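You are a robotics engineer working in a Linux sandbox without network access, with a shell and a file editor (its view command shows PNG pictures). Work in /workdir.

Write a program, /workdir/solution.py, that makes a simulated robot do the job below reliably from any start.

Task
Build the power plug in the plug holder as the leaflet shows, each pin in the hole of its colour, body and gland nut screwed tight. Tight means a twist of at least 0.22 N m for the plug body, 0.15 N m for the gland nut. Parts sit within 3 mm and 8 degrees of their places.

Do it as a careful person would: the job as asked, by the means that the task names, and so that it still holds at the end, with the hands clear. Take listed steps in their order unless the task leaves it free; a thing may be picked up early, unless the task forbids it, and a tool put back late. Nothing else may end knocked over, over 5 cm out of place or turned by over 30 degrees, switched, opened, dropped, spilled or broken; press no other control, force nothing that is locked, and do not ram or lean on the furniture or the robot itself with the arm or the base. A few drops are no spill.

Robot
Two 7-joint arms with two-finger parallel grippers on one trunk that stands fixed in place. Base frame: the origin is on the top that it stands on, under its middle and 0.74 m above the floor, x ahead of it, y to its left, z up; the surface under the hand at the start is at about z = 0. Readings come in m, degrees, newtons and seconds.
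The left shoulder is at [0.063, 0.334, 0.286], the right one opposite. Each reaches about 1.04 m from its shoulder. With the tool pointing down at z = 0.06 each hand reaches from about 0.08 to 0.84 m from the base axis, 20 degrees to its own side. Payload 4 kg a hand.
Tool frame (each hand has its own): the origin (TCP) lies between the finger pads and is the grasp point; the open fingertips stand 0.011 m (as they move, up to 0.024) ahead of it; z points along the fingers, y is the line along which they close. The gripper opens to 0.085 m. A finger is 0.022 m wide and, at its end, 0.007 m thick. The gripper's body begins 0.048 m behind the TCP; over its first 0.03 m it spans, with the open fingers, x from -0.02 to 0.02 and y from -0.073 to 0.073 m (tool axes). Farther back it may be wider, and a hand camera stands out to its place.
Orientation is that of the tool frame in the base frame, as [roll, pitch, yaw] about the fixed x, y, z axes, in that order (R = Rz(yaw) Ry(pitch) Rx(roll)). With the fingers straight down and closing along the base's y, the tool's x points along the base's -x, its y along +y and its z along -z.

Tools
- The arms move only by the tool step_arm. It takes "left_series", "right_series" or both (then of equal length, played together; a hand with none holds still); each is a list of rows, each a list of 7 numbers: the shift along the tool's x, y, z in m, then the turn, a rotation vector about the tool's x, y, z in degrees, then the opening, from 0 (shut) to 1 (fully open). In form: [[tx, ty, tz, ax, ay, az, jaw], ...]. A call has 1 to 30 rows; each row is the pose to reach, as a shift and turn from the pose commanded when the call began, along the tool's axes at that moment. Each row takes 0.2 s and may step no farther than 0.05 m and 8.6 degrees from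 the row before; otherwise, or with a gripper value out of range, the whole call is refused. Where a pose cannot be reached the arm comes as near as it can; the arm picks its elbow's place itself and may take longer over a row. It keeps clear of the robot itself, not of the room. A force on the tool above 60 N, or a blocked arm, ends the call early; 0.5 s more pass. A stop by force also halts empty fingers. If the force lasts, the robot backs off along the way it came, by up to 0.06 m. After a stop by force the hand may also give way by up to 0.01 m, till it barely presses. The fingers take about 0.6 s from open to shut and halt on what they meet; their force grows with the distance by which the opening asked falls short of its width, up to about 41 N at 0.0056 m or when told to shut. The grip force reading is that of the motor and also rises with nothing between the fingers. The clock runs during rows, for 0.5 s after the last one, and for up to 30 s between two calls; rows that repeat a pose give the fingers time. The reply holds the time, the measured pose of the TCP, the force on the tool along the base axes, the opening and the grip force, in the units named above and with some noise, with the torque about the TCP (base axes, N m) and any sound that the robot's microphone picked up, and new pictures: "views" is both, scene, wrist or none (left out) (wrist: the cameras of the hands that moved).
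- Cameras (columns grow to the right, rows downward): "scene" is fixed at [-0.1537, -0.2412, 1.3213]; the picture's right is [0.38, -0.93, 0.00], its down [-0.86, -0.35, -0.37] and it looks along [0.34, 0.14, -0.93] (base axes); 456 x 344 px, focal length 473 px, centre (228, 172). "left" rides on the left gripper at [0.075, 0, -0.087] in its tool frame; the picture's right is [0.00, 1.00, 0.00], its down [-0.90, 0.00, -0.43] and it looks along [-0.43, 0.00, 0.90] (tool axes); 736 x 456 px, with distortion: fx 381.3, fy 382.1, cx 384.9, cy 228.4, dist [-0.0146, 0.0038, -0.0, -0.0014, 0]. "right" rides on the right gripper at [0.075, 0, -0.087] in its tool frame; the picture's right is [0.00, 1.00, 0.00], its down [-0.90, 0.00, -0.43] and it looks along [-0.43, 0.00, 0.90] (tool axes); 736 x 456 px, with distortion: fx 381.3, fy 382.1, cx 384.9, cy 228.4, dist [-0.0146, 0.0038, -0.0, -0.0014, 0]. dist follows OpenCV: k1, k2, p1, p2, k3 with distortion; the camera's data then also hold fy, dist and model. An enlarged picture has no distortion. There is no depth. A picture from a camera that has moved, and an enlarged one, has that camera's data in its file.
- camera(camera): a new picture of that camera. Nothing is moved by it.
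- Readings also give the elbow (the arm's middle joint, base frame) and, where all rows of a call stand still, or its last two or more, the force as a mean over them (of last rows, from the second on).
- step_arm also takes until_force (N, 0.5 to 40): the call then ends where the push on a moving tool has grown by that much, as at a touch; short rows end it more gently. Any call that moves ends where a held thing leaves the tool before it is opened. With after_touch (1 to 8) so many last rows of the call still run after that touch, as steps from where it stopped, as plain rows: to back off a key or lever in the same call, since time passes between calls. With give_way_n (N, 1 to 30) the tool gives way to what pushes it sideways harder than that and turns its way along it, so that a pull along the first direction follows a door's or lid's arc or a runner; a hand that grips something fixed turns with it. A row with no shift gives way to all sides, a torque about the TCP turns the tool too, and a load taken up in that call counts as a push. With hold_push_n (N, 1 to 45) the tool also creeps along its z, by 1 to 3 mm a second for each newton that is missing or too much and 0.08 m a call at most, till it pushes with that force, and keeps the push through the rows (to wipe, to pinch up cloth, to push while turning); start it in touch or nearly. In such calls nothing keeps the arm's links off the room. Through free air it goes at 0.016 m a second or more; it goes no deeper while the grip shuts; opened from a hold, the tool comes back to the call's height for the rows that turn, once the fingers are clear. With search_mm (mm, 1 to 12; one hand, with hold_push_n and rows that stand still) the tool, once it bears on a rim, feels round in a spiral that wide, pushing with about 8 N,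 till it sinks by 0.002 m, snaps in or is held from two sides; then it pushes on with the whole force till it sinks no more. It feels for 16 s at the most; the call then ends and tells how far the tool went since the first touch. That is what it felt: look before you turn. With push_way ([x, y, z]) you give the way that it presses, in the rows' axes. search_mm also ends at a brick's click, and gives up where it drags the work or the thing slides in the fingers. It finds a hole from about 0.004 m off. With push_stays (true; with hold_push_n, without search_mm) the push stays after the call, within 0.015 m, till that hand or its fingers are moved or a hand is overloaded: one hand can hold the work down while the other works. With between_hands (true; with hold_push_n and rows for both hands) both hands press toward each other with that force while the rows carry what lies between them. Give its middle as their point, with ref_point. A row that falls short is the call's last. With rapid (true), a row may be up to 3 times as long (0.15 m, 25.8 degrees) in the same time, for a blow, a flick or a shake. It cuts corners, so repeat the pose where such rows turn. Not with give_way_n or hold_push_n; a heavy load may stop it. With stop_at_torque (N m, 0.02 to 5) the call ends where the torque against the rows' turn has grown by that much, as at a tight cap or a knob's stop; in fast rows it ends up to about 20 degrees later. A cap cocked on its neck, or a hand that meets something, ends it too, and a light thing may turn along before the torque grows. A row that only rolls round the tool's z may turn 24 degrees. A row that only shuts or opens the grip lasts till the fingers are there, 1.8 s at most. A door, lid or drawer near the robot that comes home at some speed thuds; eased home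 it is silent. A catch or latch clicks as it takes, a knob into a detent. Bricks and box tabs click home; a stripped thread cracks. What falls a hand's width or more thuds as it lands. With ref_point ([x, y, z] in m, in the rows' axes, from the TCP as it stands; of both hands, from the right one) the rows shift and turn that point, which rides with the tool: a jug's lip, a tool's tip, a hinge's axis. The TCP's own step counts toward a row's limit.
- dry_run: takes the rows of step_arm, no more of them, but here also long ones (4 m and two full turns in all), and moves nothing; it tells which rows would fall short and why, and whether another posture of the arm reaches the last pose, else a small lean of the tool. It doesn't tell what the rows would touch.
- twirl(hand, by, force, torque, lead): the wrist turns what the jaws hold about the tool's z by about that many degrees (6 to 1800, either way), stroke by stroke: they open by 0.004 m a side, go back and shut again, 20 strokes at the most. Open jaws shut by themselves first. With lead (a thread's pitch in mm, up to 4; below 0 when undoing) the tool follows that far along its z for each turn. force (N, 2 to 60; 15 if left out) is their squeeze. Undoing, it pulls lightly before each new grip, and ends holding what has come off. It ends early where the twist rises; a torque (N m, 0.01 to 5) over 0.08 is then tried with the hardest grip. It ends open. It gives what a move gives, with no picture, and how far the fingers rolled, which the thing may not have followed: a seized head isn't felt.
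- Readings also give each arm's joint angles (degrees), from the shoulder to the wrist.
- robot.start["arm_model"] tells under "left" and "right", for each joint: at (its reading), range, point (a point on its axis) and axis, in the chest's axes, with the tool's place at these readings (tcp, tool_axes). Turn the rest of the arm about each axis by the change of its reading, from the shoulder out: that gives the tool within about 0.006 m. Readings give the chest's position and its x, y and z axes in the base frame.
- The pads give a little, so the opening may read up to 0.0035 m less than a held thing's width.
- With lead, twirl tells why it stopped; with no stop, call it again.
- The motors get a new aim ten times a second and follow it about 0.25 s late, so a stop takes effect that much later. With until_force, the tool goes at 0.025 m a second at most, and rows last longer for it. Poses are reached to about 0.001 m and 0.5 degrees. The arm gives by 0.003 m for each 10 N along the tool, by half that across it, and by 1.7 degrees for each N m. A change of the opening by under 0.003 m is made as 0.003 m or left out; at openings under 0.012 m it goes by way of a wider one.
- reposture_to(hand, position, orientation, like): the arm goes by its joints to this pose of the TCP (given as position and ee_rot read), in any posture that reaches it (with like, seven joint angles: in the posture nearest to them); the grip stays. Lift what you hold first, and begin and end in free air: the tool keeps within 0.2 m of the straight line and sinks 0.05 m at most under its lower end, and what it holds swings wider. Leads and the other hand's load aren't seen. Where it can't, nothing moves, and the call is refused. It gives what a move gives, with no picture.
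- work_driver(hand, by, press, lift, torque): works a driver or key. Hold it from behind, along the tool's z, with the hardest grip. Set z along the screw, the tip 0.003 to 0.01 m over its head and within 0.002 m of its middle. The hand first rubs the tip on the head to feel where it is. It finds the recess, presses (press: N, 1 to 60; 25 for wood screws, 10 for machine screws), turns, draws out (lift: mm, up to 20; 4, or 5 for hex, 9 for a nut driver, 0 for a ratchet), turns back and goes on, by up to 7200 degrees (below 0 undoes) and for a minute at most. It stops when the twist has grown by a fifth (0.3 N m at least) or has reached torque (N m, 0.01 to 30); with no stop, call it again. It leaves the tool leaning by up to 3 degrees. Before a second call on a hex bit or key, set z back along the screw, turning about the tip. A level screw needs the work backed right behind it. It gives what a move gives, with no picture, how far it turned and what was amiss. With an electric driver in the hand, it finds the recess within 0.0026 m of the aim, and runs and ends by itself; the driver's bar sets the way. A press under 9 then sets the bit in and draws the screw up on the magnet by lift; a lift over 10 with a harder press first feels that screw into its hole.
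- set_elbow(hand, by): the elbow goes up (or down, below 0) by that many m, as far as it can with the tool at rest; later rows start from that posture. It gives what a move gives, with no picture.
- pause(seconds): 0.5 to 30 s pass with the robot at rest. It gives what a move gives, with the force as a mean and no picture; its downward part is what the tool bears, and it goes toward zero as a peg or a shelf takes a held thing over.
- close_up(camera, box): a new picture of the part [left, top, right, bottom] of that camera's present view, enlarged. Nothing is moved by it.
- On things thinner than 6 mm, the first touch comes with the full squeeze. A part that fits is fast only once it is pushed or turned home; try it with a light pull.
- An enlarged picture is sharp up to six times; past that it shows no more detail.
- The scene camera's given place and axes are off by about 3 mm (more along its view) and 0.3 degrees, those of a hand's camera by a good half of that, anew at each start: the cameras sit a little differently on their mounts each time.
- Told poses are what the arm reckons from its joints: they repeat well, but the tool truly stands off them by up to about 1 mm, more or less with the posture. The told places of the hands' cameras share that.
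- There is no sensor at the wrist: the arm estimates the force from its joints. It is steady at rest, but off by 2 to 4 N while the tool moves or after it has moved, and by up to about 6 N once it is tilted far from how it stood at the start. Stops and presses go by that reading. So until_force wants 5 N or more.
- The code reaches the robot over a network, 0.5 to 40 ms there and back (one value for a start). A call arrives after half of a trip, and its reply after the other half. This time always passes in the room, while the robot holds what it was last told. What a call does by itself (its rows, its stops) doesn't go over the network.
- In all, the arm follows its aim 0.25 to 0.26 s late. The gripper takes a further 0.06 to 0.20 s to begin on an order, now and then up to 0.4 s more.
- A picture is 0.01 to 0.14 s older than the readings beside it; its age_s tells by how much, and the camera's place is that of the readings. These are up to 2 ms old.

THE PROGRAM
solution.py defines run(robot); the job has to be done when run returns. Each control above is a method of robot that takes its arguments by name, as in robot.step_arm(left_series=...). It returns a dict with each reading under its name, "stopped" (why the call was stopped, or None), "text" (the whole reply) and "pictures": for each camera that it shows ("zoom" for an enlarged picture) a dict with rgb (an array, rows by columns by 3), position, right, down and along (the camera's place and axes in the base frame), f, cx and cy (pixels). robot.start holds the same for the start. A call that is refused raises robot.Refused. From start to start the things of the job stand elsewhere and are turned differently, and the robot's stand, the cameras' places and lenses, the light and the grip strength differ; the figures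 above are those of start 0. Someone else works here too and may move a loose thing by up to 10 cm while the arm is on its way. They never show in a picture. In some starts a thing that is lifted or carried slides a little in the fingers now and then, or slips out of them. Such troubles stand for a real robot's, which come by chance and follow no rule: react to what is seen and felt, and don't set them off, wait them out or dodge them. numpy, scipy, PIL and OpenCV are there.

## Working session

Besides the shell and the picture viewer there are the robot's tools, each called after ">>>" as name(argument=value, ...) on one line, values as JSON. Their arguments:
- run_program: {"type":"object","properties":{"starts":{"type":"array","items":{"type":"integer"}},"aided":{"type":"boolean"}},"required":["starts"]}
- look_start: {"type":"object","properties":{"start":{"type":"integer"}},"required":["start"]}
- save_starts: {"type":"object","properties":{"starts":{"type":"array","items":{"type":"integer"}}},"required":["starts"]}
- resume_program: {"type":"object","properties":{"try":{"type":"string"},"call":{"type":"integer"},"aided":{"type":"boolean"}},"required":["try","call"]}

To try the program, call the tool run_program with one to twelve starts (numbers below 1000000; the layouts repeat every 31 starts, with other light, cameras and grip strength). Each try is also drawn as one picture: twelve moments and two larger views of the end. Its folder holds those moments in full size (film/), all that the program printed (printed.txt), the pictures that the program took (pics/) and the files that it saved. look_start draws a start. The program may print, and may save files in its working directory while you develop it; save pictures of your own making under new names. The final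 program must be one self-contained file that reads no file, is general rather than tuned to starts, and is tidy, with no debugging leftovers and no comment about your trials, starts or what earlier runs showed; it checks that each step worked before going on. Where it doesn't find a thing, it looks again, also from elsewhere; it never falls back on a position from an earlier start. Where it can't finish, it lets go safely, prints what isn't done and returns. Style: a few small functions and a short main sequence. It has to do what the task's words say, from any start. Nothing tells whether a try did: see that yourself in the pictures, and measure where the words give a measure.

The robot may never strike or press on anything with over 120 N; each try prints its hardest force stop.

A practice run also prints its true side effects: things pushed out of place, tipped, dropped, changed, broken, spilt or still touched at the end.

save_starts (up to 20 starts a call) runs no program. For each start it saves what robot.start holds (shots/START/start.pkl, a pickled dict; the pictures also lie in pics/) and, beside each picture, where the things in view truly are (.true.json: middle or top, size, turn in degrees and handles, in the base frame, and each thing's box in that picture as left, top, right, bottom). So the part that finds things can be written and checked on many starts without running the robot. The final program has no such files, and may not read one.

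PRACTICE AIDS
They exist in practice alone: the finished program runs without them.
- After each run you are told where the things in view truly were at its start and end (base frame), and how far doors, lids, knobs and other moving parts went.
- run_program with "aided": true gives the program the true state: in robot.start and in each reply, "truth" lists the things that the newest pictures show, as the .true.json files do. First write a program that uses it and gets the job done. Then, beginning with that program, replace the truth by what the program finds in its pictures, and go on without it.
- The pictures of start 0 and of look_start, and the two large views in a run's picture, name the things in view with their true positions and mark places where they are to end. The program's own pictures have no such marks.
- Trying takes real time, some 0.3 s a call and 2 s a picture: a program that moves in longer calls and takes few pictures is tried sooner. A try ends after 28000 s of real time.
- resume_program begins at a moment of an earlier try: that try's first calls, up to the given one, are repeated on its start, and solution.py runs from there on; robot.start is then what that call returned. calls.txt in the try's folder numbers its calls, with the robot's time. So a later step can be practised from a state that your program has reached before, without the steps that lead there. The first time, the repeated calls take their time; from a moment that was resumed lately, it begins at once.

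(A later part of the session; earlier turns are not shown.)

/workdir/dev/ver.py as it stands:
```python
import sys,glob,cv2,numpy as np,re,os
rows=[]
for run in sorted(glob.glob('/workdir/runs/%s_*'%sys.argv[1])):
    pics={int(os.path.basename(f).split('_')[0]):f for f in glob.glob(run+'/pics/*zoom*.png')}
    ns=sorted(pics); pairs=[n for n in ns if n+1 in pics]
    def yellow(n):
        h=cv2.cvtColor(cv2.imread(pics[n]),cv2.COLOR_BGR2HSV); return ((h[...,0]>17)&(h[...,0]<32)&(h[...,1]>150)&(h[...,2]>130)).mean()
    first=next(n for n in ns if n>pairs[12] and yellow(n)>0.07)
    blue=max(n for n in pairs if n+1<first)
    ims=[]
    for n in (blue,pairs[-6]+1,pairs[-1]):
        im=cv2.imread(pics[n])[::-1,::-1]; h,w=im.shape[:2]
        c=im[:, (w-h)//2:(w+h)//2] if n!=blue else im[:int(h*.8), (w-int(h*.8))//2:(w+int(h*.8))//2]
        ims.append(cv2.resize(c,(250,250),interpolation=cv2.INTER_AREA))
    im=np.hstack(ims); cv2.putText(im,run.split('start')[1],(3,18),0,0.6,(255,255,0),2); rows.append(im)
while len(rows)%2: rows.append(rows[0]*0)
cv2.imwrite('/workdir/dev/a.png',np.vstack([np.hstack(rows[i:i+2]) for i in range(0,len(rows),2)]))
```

View /workdir/dev/a.png

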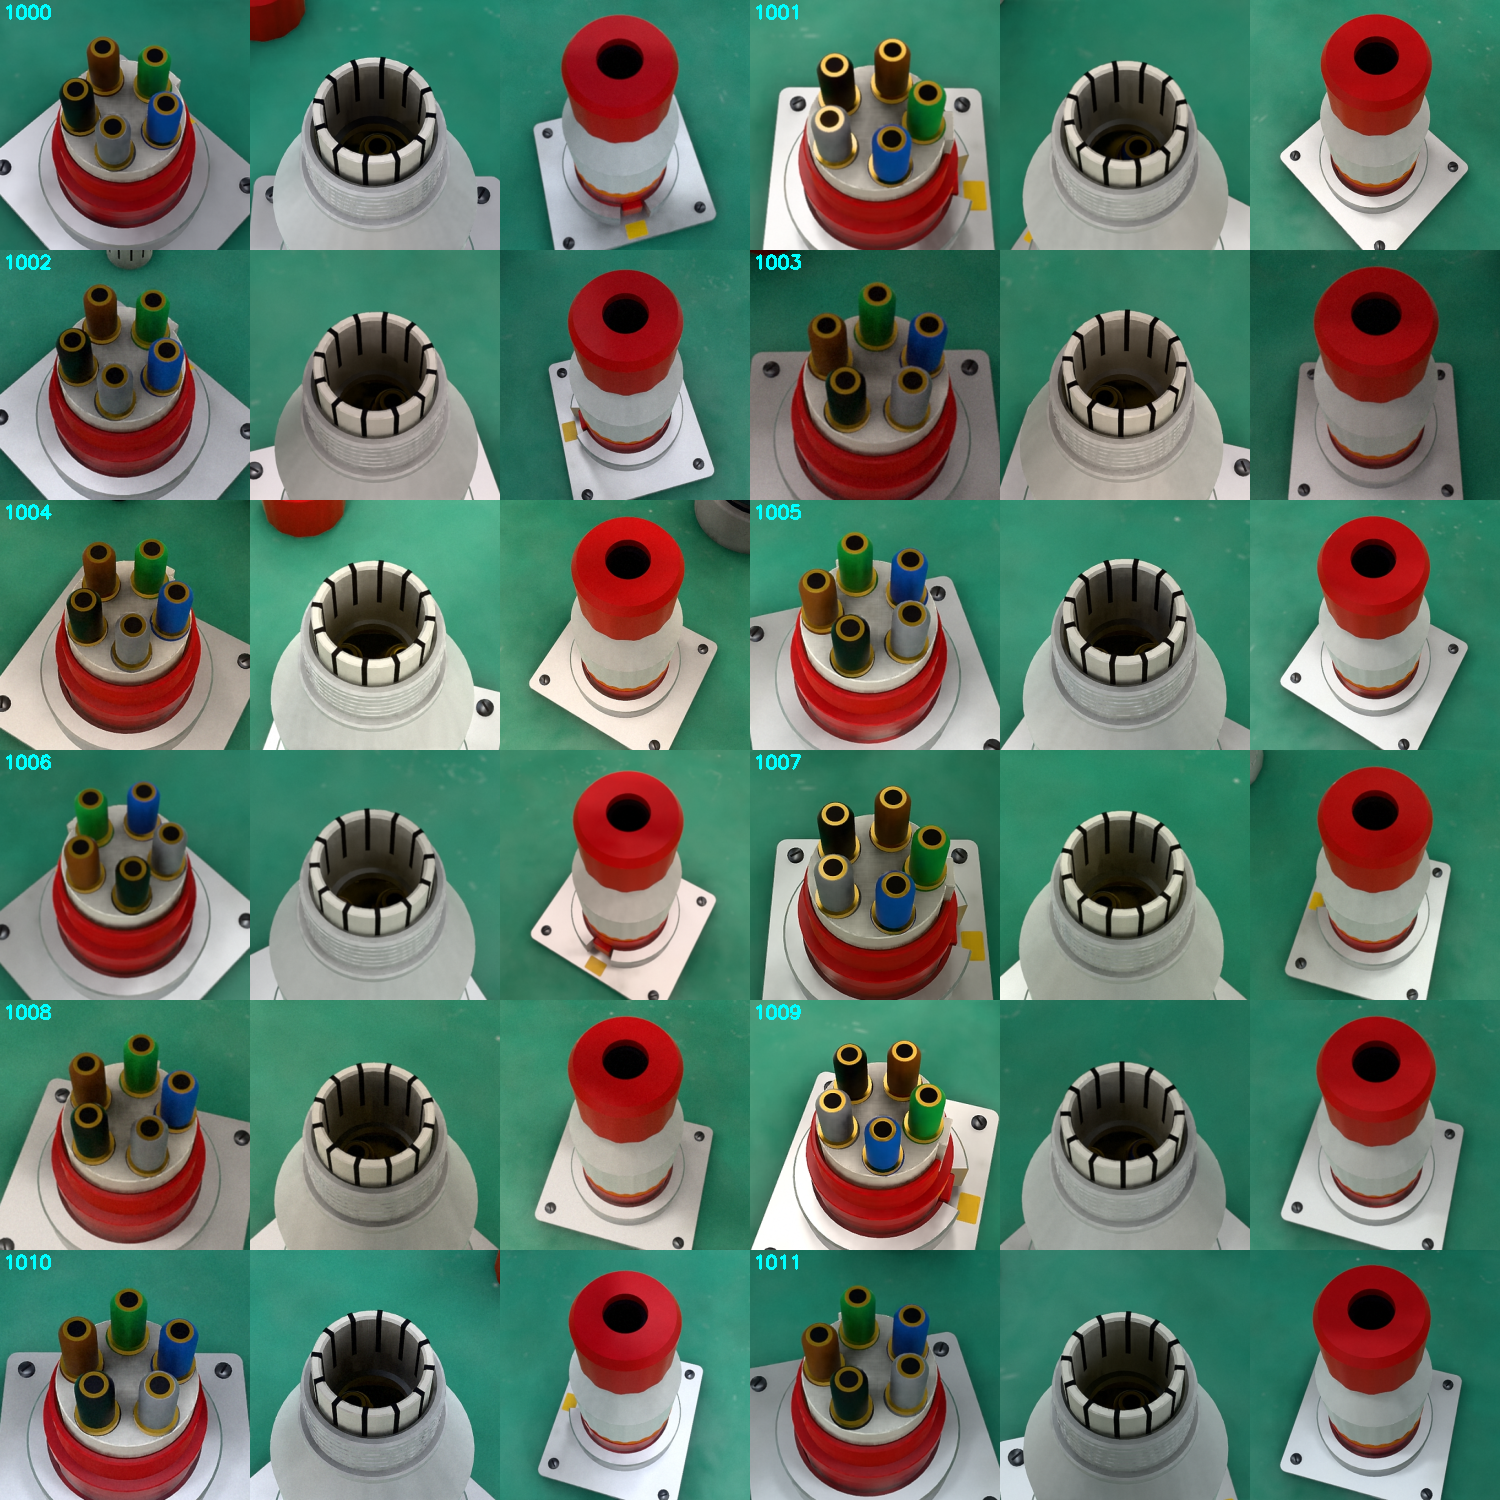

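>>> run_program(starts=[1012,1013,1014,1015,1016,1017,1018,1019,1020,1021,1022,1023])

```text
start 1012: the program ran to its end; ended at 879 s after 476 calls; force stops 0; side effects: none; picture: runs/086_start1012/film.png
truly, at the start (base frame, m): plug shell middle [0.119, 0.084, 0.032], turned -4.0 degrees; contact carrier middle [0.358, 0.13, 0.015], turned 55.0 degrees; green contact pin middle [0.23, -0.248, 0.049], turned -90.0 degrees; brown contact pin middle [0.23, -0.134, 0.048], turned -90.0 degrees; black contact pin middle [0.23, -0.286, 0.048], turned -90.0 degrees; grey contact pin middle [0.23, -0.172, 0.048], turned -90.0 degrees; blue contact pin middle [0.23, -0.21, 0.048], turned -90.0 degrees; pin retainer middle [0.39, 0.36, 0.006], turned -56.0 degrees; sealing ring middle [0.335, -0.096, 0.004], turned -72.0 degrees; clamping cage middle [0.274, -0.249, 0.012], turned -109.0 degrees; cable grommet middle [0.145, 0.01, 0.013], turned 106.0 degrees; plug body middle [0.196, 0.279, 0.03], turned 68.0 degrees; gland nut middle [0.282, 0.018, 0.017], turned -61.0 degrees; leaflet middle [0.536, 0.069, 0.133], turned -99.0 degrees; parts carton middle [0.605, -0.34, 0.075], turned -92.0 degrees
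truly, at the end (base frame, m): plug shell middle [0.238, 0.125, 0.042], turned -92.0 degrees; contact carrier middle [0.239, 0.125, 0.069], turned -93.0 degrees; pin retainer middle [0.241, 0.126, 0.092], turned -93.0 degrees; cable grommet middle [0.241, 0.125, 0.149], turned 117.0 degrees; plug body middle [0.24, 0.125, 0.104], turned -136.0 degrees; gland nut middle [0.24, 0.125, 0.15], turned 140.0 degrees

start 1013: the program ran to its end; ended at 991 s after 519 calls; force stops 0; side effects: none; picture: runs/086_start1013/film.png
truly, at the start (base frame, m): plug shell middle [0.242, 0.075, 0.032], turned 2.0 degrees; contact carrier middle [0.242, 0.341, 0.015], turned 83.0 degrees; green contact pin middle [0.23, -0.148, 0.049], turned -90.0 degrees; black contact pin middle [0.23, -0.186, 0.048], turned -90.0 degrees; pin retainer middle [0.17, 0.471, 0.006], turned -115.0 degrees; sealing ring middle [0.348, 0.523, 0.004], turned -136.0 degrees; clamping cage middle [0.049, -0.129, 0.012], turned 93.0 degrees; cable grommet middle [0.346, -0.212, 0.013], turned -8.0 degrees; plug body middle [0.057, 0.479, 0.03], turned -101.0 degrees; gland nut middle [0.258, -0.272, 0.017], turned 17.0 degrees; leaflet middle [0.509, 0.176, 0.133], turned -99.0 degrees; parts carton middle [0.605, -0.24, 0.075], turned -92.0 degrees
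truly, at the end (base frame, m): plug shell middle [0.238, 0.224, 0.042], turned -92.0 degrees; contact carrier middle [0.239, 0.225, 0.069], turned -92.0 degrees; pin retainer middle [0.24, 0.225, 0.092], turned 124.0 degrees; sealing ring middle [0.24, 0.225, 0.061], turned 157.0 degrees; cable grommet middle [0.24, 0.225, 0.149], turned 50.0 degrees; plug body middle [0.24, 0.224, 0.104], turned -127.0 degrees; gland nut middle [0.24, 0.224, 0.15], turned 127.0 degrees

start 1014: the program ran to its end; ended at 961 s after 515 calls; force stops 0; side effects: none; picture: runs/086_start1014/film.png
truly, at the start (base frame, m): plug shell middle [0.371, 0.238, 0.032], turned 114.0 degrees; contact carrier middle [0.181, 0.306, 0.015], turned 173.0 degrees; green contact pin middle [0.23, -0.248, 0.049], turned -90.0 degrees; brown contact pin middle [0.23, -0.134, 0.048], turned -90.0 degrees; black contact pin middle [0.23, -0.286, 0.048], turned -90.0 degrees; grey contact pin middle [0.23, -0.172, 0.048], turned -90.0 degrees; blue contact pin middle [0.23, -0.21, 0.048], turned -90.0 degrees; sealing ring middle [0.211, -0.025, 0.004], turned -76.0 degrees; clamping cage middle [0.163, 0.213, 0.012], turned -139.0 degrees; cable grommet middle [0.19, -0.128, 0.013], turned 20.0 degrees; plug body middle [0.378, 0.387, 0.03], turned -143.0 degrees; gland nut middle [0.362, 0.019, 0.017], turned 73.0 degrees; parts carton middle [0.605, 0.46, 0.075], turned -87.0 degrees; leaflet middle [0.556, 0.072, 0.133], turned -92.0 degrees; parts carton middle [0.605, -0.34, 0.075], turned -92.0 degrees
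truly, at the end (base frame, m): plug shell middle [0.239, 0.125, 0.042], turned -91.0 degrees; contact carrier middle [0.239, 0.125, 0.069], turned -89.0 degrees; brown contact pin middle [0.236, 0.111, 0.063], turned -104.0 degrees; black contact pin middle [0.253, 0.117, 0.063], turned -90.0 degrees; grey contact pin middle [0.252, 0.134, 0.063], turned -89.0 degrees; pin retainer middle [0.24, 0.125, 0.092], turned 127.0 degrees; sealing ring middle [0.24, 0.125, 0.061], turned -99.0 degrees; clamping cage middle [0.24, 0.124, 0.141], turned -155.0 degrees; cable grommet middle [0.241, 0.124, 0.149], turned 73.0 degrees; plug body middle [0.24, 0.125, 0.104], turned -65.0 degrees; gland nut middle [0.24, 0.125, 0.15], turned -161.0 degrees
Trying again: the body slipped out of the fingers.

start 1015: the program ran to its end; ended at 852 s after 461 calls; force stops 0; side effects: none; picture: runs/086_start1015/film.png
truly, at the start (base frame, m): plug shell middle [0.163, 0.042, 0.032], turned 123.0 degrees; contact carrier middle [0.412, 0.211, 0.015], turned 33.0 degrees; green contact pin middle [0.28, -0.298, 0.049], turned -90.0 degrees; sealing ring middle [0.374, 0.103, 0.004], turned -133.0 degrees; cable grommet middle [0.408, -0.09, 0.013], turned 34.0 degrees; plug body middle [0.329, 0.323, 0.03], turned 101.0 degrees; gland nut middle [0.118, -0.155, 0.017], turned -112.0 degrees; leaflet middle [0.607, 0.004, 0.133], turned -89.0 degrees; parts carton middle [0.655, -0.39, 0.075], turned -92.0 degrees
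truly, at the end (base frame, m): plug shell middle [0.289, 0.074, 0.042], turned -91.0 degrees; contact carrier middle [0.289, 0.074, 0.069], turned -91.0 degrees; pin retainer middle [0.29, 0.074, 0.092], turned -162.0 degrees; sealing ring middle [0.29, 0.074, 0.061], turned -157.0 degrees; cable grommet middle [0.29, 0.075, 0.149], turned 28.0 degrees; plug body middle [0.29, 0.074, 0.104], turned 33.0 degrees; gland nut middle [0.29, 0.074, 0.15], turned 91.0 degrees

start 1016: the program ran to its end; ended at 1007 s after 511 calls; force stops 0; side effects: none; picture: runs/086_start1016/film.png
truly, at the start (base frame, m): plug shell middle [0.074, 0.599, 0.032], turned -14.0 degrees; contact carrier middle [0.318, 0.133, 0.015], turned -52.0 degrees; green contact pin middle [0.18, -0.098, 0.049], turned -90.0 degrees; black contact pin middle [0.18, -0.136, 0.048], turned -90.0 degrees; blue contact pin middle [0.18, -0.06, 0.048], turned -90.0 degrees; pin retainer middle [0.342, 0.41, 0.006], turned -173.0 degrees; clamping cage middle [0.186, 0.114, 0.012], turned 151.0 degrees; cable grommet middle [0.244, -0.02, 0.013], turned -6.0 degrees; plug body middle [0.335, 0.578, 0.03], turned -42.0 degrees; gland nut middle [0.017, -0.089, 0.017], turned 83.0 degrees; leaflet middle [0.518, 0.213, 0.133], turned -94.0 degrees; parts carton middle [0.555, -0.19, 0.075], turned -92.0 degrees; parts carton middle [0.555, 0.61, 0.075], turned -87.0 degrees
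truly, at the end (base frame, m): plug shell middle [0.188, 0.274, 0.042], turned -91.0 degrees; contact carrier middle [0.189, 0.274, 0.069], turned -89.0 degrees; pin retainer middle [0.19, 0.274, 0.092], turned -160.0 degrees; sealing ring middle [0.189, 0.275, 0.061], turned -57.0 degrees; clamping cage middle [0.19, 0.275, 0.141], turned 166.0 degrees; cable grommet middle [0.19, 0.275, 0.149], turned 75.0 degrees; plug body middle [0.19, 0.274, 0.104], turned 31.0 degrees; gland nut middle [0.19, 0.274, 0.15], turned -42.0 degrees

start 1017: the program ran to its end; ended at 985 s after 525 calls; force stops 0; side effects: none; picture: runs/086_start1017/film.png
truly, at the start (base frame, m): plug shell middle [0.141, 0.053, 0.032], turned -92.0 degrees; contact carrier middle [0.129, 0.19, 0.015], turned -9.0 degrees; green contact pin middle [0.23, -0.248, 0.049], turned -90.0 degrees; black contact pin middle [0.23, -0.286, 0.048], turned -90.0 degrees; blue contact pin middle [0.23, -0.21, 0.048], turned -90.0 degrees; pin retainer middle [0.265, 0.422, 0.006], turned -109.0 degrees; sealing ring middle [0.26, 0.33, 0.004], turned 98.0 degrees; clamping cage middle [0.454, -0.206, 0.012], turned -56.0 degrees; cable grommet middle [0.398, 0.069, 0.013], turned -162.0 degrees; plug body middle [0.438, 0.408, 0.03], turned 87.0 degrees; gland nut middle [0.415, -0.006, 0.017], turned 91.0 degrees; leaflet middle [0.57, 0.07, 0.133], turned -87.0 degrees; parts carton middle [0.605, -0.34, 0.075], turned -92.0 degrees; parts carton middle [0.605, 0.46, 0.075], turned -87.0 degrees
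truly, at the end (base frame, m): plug shell middle [0.238, 0.124, 0.042], turned -91.0 degrees; cable grommet middle [0.24, 0.125, 0.149], turned -176.0 degrees; plug body middle [0.24, 0.124, 0.104], turned -83.0 degrees; gland nut middle [0.24, 0.124, 0.15], turned -142.0 degrees

start 1018: the program ran to its end; ended at 995 s after 530 calls; force stops 0; side effects: none; picture: runs/086_start1018/film.png
truly, at the start (base frame, m): plug shell middle [0.252, 0.115, 0.032], turned 82.0 degrees; contact carrier middle [0.355, 0.554, 0.015], turned -25.0 degrees; green contact pin middle [0.23, -0.148, 0.049], turned -90.0 degrees; brown contact pin middle [0.23, -0.034, 0.048], turned -90.0 degrees; black contact pin middle [0.23, -0.186, 0.048], turned -90.0 degrees; grey contact pin middle [0.23, -0.072, 0.048], turned -90.0 degrees; blue contact pin middle [0.23, -0.11, 0.048], turned -90.0 degrees; pin retainer middle [0.231, 0.437, 0.006], turned 131.0 degrees; sealing ring middle [0.229, 0.345, 0.004], turned 148.0 degrees; clamping cage middle [0.145, -0.187, 0.012], turned -157.0 degrees; cable grommet middle [0.361, -0.141, 0.013], turned -81.0 degrees; plug body middle [0.405, 0.288, 0.03], turned 146.0 degrees; gland nut middle [0.3, 0.028, 0.017], turned 21.0 degrees; parts carton middle [0.605, -0.24, 0.075], turned -92.0 degrees; leaflet middle [0.59, 0.144, 0.133], turned -93.0 degrees
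truly, at the end (base frame, m): plug shell middle [0.238, 0.225, 0.042], turned -91.0 degrees; contact carrier middle [0.238, 0.225, 0.069], turned -91.0 degrees; pin retainer middle [0.239, 0.225, 0.092], turned -163.0 degrees; sealing ring middle [0.239, 0.225, 0.061], turned 135.0 degrees; cable grommet middle [0.24, 0.224, 0.149], turned -31.0 degrees; plug body middle [0.24, 0.225, 0.104], turned -11.0 degrees; gland nut middle [0.24, 0.225, 0.15], turned 122.0 degrees

start 1019: the program ran to its end; ended at 1075 s after 537 calls; force stops 0; side effects: none; picture: runs/086_start1019/film.png
truly, at the start (base frame, m): plug shell middle [0.063, 0.546, 0.032], turned 140.0 degrees; contact carrier middle [0.33, 0.359, 0.015], turned 103.0 degrees; green contact pin middle [0.18, -0.098, 0.049], turned -90.0 degrees; brown contact pin middle [0.18, 0.016, 0.048], turned -90.0 degrees; black contact pin middle [0.18, -0.136, 0.048], turned -90.0 degrees; grey contact pin middle [0.18, -0.022, 0.048], turned -90.0 degrees; blue contact pin middle [0.18, -0.06, 0.048], turned -90.0 degrees; pin retainer middle [0.043, 0.449, 0.006], turned -110.0 degrees; sealing ring middle [0.165, 0.391, 0.004], turned -55.0 degrees; clamping cage middle [0.375, 0.222, 0.012], turned 108.0 degrees; cable grommet middle [0.302, 0.146, 0.013], turned -77.0 degrees; plug body middle [0.282, 0.26, 0.03], turned 57.0 degrees; gland nut middle [0.23, 0.155, 0.017], turned 104.0 degrees; parts carton middle [0.555, 0.61, 0.075], turned -87.0 degrees; leaflet middle [0.524, 0.187, 0.133], turned -85.0 degrees; parts carton middle [0.555, -0.19, 0.075], turned -92.0 degrees
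truly, at the end (base frame, m): plug shell middle [0.189, 0.275, 0.042], turned -90.0 degrees; contact carrier middle [0.189, 0.274, 0.069], turned -92.0 degrees; pin retainer middle [0.19, 0.274, 0.092], turned -164.0 degrees; sealing ring middle [0.19, 0.275, 0.061], turned -59.0 degrees; clamping cage middle [0.19, 0.275, 0.141], turned 124.0 degrees; cable grommet middle [0.191, 0.275, 0.149], turned -88.0 degrees; plug body middle [0.19, 0.275, 0.104], turned 12.0 degrees; gland nut middle [0.19, 0.275, 0.15], turned -17.0 degrees

start 1020: the program ran to its end; ended at 966 s after 507 calls; force stops 0; side effects: none; picture: runs/086_start1020/film.png
truly, at the start (base frame, m): plug shell middle [0.277, 0.132, 0.032], turned -82.0 degrees; contact carrier middle [0.05, -0.098, 0.015], turned -12.0 degrees; green contact pin middle [0.18, -0.398, 0.049], turned -90.0 degrees; brown contact pin middle [0.18, -0.284, 0.048], turned -90.0 degrees; black contact pin middle [0.18, -0.436, 0.048], turned -90.0 degrees; grey contact pin middle [0.18, -0.322, 0.048], turned -90.0 degrees; blue contact pin middle [0.18, -0.36, 0.048], turned -90.0 degrees; pin retainer middle [0.292, 0.253, 0.006], turned 93.0 degrees; sealing ring middle [0.323, -0.003, 0.004], turned 134.0 degrees; clamping cage middle [0.232, -0.228, 0.012], turned -167.0 degrees; cable grommet middle [0.262, -0.133, 0.013], turned 104.0 degrees; plug body middle [-0.037, 0.13, 0.03], turned 161.0 degrees; gland nut middle [0.31, -0.376, 0.017], turned -100.0 degrees; leaflet middle [0.508, -0.094, 0.133], turned -96.0 degrees; parts carton middle [0.555, -0.49, 0.075], turned -92.0 degrees
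truly, at the end (base frame, m): plug shell middle [0.188, -0.025, 0.042], turned -92.0 degrees; pin retainer middle [0.19, -0.025, 0.092], turned 124.0 degrees; cable grommet middle [0.19, -0.025, 0.149], turned 110.0 degrees; plug body middle [0.19, -0.026, 0.104], turned 16.0 degrees; gland nut middle [0.19, -0.026, 0.15], turned 156.0 degrees

start 1021: the program ran to its end; ended at 1137 s after 560 calls; force stops 0; side effects: none; picture: runs/086_start1021/film.png
truly, at the start (base frame, m): plug shell middle [0.262, 0.104, 0.032], turned -71.0 degrees; contact carrier middle [0.029, 0.428, 0.015], turned 154.0 degrees; green contact pin middle [0.13, -0.148, 0.049], turned -90.0 degrees; brown contact pin middle [0.13, -0.034, 0.048], turned -90.0 degrees; black contact pin middle [0.13, -0.186, 0.048], turned -90.0 degrees; grey contact pin middle [0.13, -0.072, 0.048], turned -90.0 degrees; blue contact pin middle [0.13, -0.11, 0.048], turned -90.0 degrees; pin retainer middle [0.248, 0.212, 0.006], turned 148.0 degrees; sealing ring middle [0.192, 0.39, 0.004], turned 159.0 degrees; clamping cage middle [0.221, -0.283, 0.012], turned 4.0 degrees; cable grommet middle [0.025, -0.105, 0.013], turned -125.0 degrees; plug body middle [0.238, 0.55, 0.03], turned 169.0 degrees; gland nut middle [0.228, -0.105, 0.017], turned -128.0 degrees; leaflet middle [0.505, 0.153, 0.133], turned -83.0 degrees; parts carton middle [0.505, -0.24, 0.075], turned -92.0 degrees
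truly, at the end (base frame, m): plug shell middle [0.139, 0.224, 0.042], turned -90.0 degrees; contact carrier middle [0.139, 0.225, 0.069], turned -91.0 degrees; pin retainer middle [0.141, 0.225, 0.092], turned 125.0 degrees; sealing ring middle [0.14, 0.225, 0.061], turned 87.0 degrees; cable grommet middle [0.14, 0.225, 0.149], turned -84.0 degrees; plug body middle [0.14, 0.224, 0.104], turned 1.0 degrees; gland nut middle [0.14, 0.224, 0.15], turned 110.0 degrees

start 1022: the program ran to its end; ended at 994 s after 534 calls; force stops 0; side effects: none; picture: runs/086_start1022/film.png
truly, at the start (base frame, m): plug shell middle [0.129, 0.222, 0.032], turned 96.0 degrees; contact carrier middle [0.31, 0.247, 0.015], turned 149.0 degrees; green contact pin middle [0.28, -0.298, 0.049], turned -90.0 degrees; brown contact pin middle [0.28, -0.184, 0.048], turned -90.0 degrees; black contact pin middle [0.28, -0.336, 0.048], turned -90.0 degrees; grey contact pin middle [0.28, -0.222, 0.048], turned -90.0 degrees; blue contact pin middle [0.28, -0.26, 0.048], turned -90.0 degrees; pin retainer middle [0.4, 0.256, 0.006], turned 117.0 degrees; sealing ring middle [0.161, 0.101, 0.004], turned 125.0 degrees; clamping cage middle [0.117, -0.214, 0.012], turned -156.0 degrees; cable grommet middle [0.5, -0.319, 0.013], turned 106.0 degrees; plug body middle [0.366, 0.103, 0.03], turned 89.0 degrees; gland nut middle [0.151, -0.289, 0.017], turned -75.0 degrees; leaflet middle [0.521, -0.015, 0.133], turned -90.0 degrees; parts carton middle [0.655, -0.39, 0.075], turned -92.0 degrees
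truly, at the end (base frame, m): plug shell middle [0.289, 0.075, 0.042], turned -90.0 degrees; contact carrier middle [0.289, 0.075, 0.069], turned -89.0 degrees; pin retainer middle [0.29, 0.075, 0.092], turned 127.0 degrees; sealing ring middle [0.291, 0.075, 0.061], turned 116.0 degrees; cable grommet middle [0.29, 0.075, 0.149], turned -175.0 degrees; plug body middle [0.29, 0.075, 0.104], turned 23.0 degrees; gland nut middle [0.29, 0.075, 0.15], turned 124.0 degrees

start 1023: the program ran to its end; ended at 913 s after 487 calls; force stops 0; side effects: none; picture: runs/086_start1023/film.png
truly, at the start (base frame, m): plug shell middle [0.262, 0.005, 0.032], turned 169.0 degrees; contact carrier middle [0.109, 0.142, 0.015], turned 171.0 degrees; green contact pin middle [0.23, -0.248, 0.049], turned -90.0 degrees; brown contact pin middle [0.23, -0.134, 0.048], turned -90.0 degrees; black contact pin middle [0.23, -0.286, 0.048], turned -90.0 degrees; grey contact pin middle [0.23, -0.172, 0.048], turned -90.0 degrees; blue contact pin middle [0.23, -0.21, 0.048], turned -90.0 degrees; pin retainer middle [0.408, 0.108, 0.006], turned -23.0 degrees; sealing ring middle [0.109, 0.029, 0.004], turned 86.0 degrees; clamping cage middle [0.448, -0.341, 0.012], turned -158.0 degrees; cable grommet middle [0.403, -0.171, 0.013], turned -177.0 degrees; plug body middle [0.317, 0.335, 0.03], turned 155.0 degrees; gland nut middle [0.103, -0.141, 0.017], turned -160.0 degrees; leaflet middle [0.594, 0.055, 0.133], turned -94.0 degrees; parts carton middle [0.605, -0.34, 0.075], turned -92.0 degrees
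truly, at the end (base frame, m): plug shell middle [0.239, 0.125, 0.042], turned -89.0 degrees; contact carrier middle [0.239, 0.125, 0.069], turned -90.0 degrees; pin retainer middle [0.24, 0.125, 0.092], turned -17.0 degrees; sealing ring middle [0.24, 0.126, 0.061], turned 23.0 degrees; cable grommet middle [0.24, 0.126, 0.149], turned -177.0 degrees; plug body middle [0.24, 0.125, 0.104], turned -2.0 degrees; gland nut middle [0.24, 0.125, 0.15], turned 41.0 degrees
```

```bash
cd /workdir; python3 dev/ver.py 086; grep -h "twirl STOP" runs/072_start14*/log.txt | grep -v "STOP  " | cut -c1-220 | grep -i "rose" | head -6
```

```text
(no output)
```

View /workdir/dev/a.png

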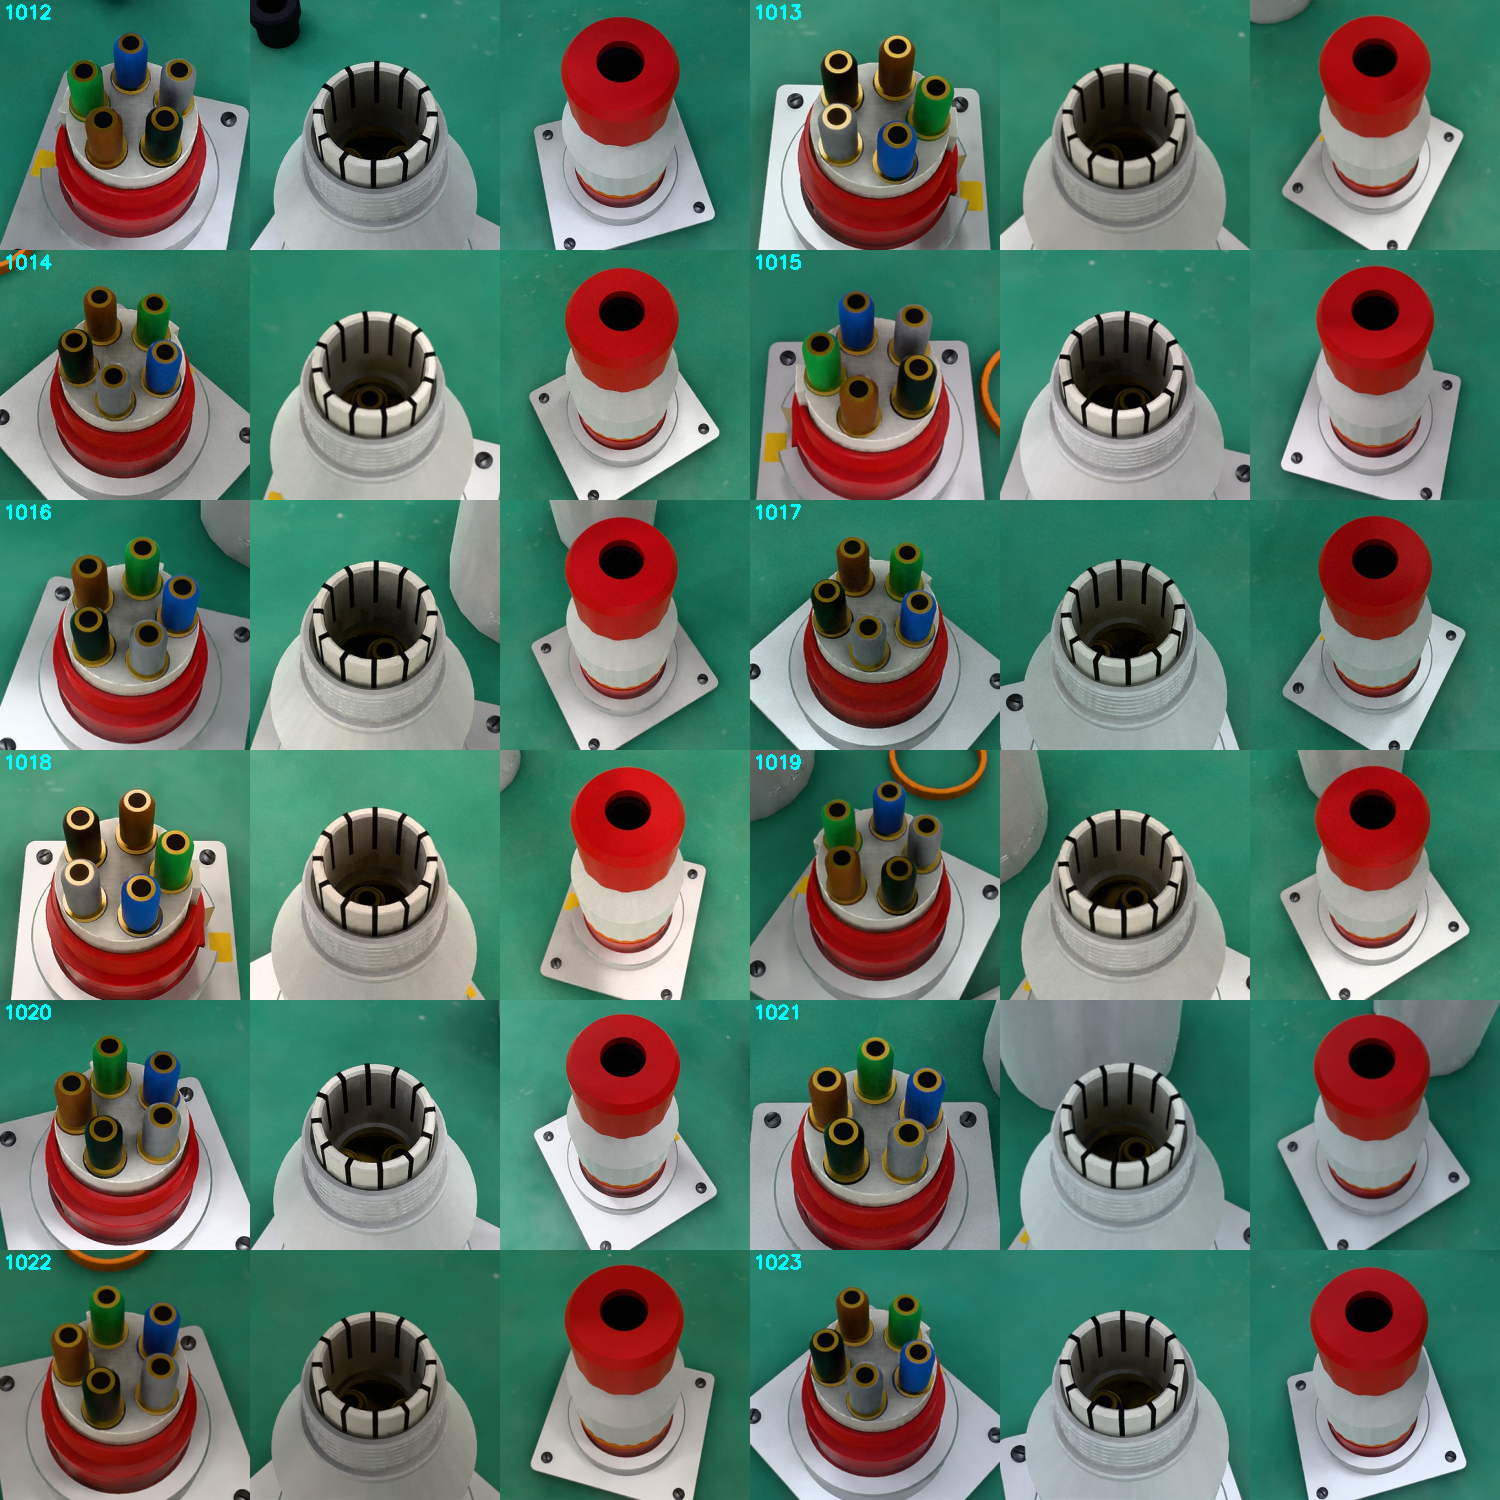

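```bash
cd /workdir; grep -h "twirl" runs/072_start14[0-3]/log.txt | grep -v "STOP  " | cut -c1-330 | head -6; echo; grep -h "twirl" runs/072_start140/log.txt | tail -4 | cut -c1-300
```

```text
grep: runs/072_start14[0-3]/log.txt: No such file or directory
grep: runs/072_start140/log.txt: No such file or directory
```

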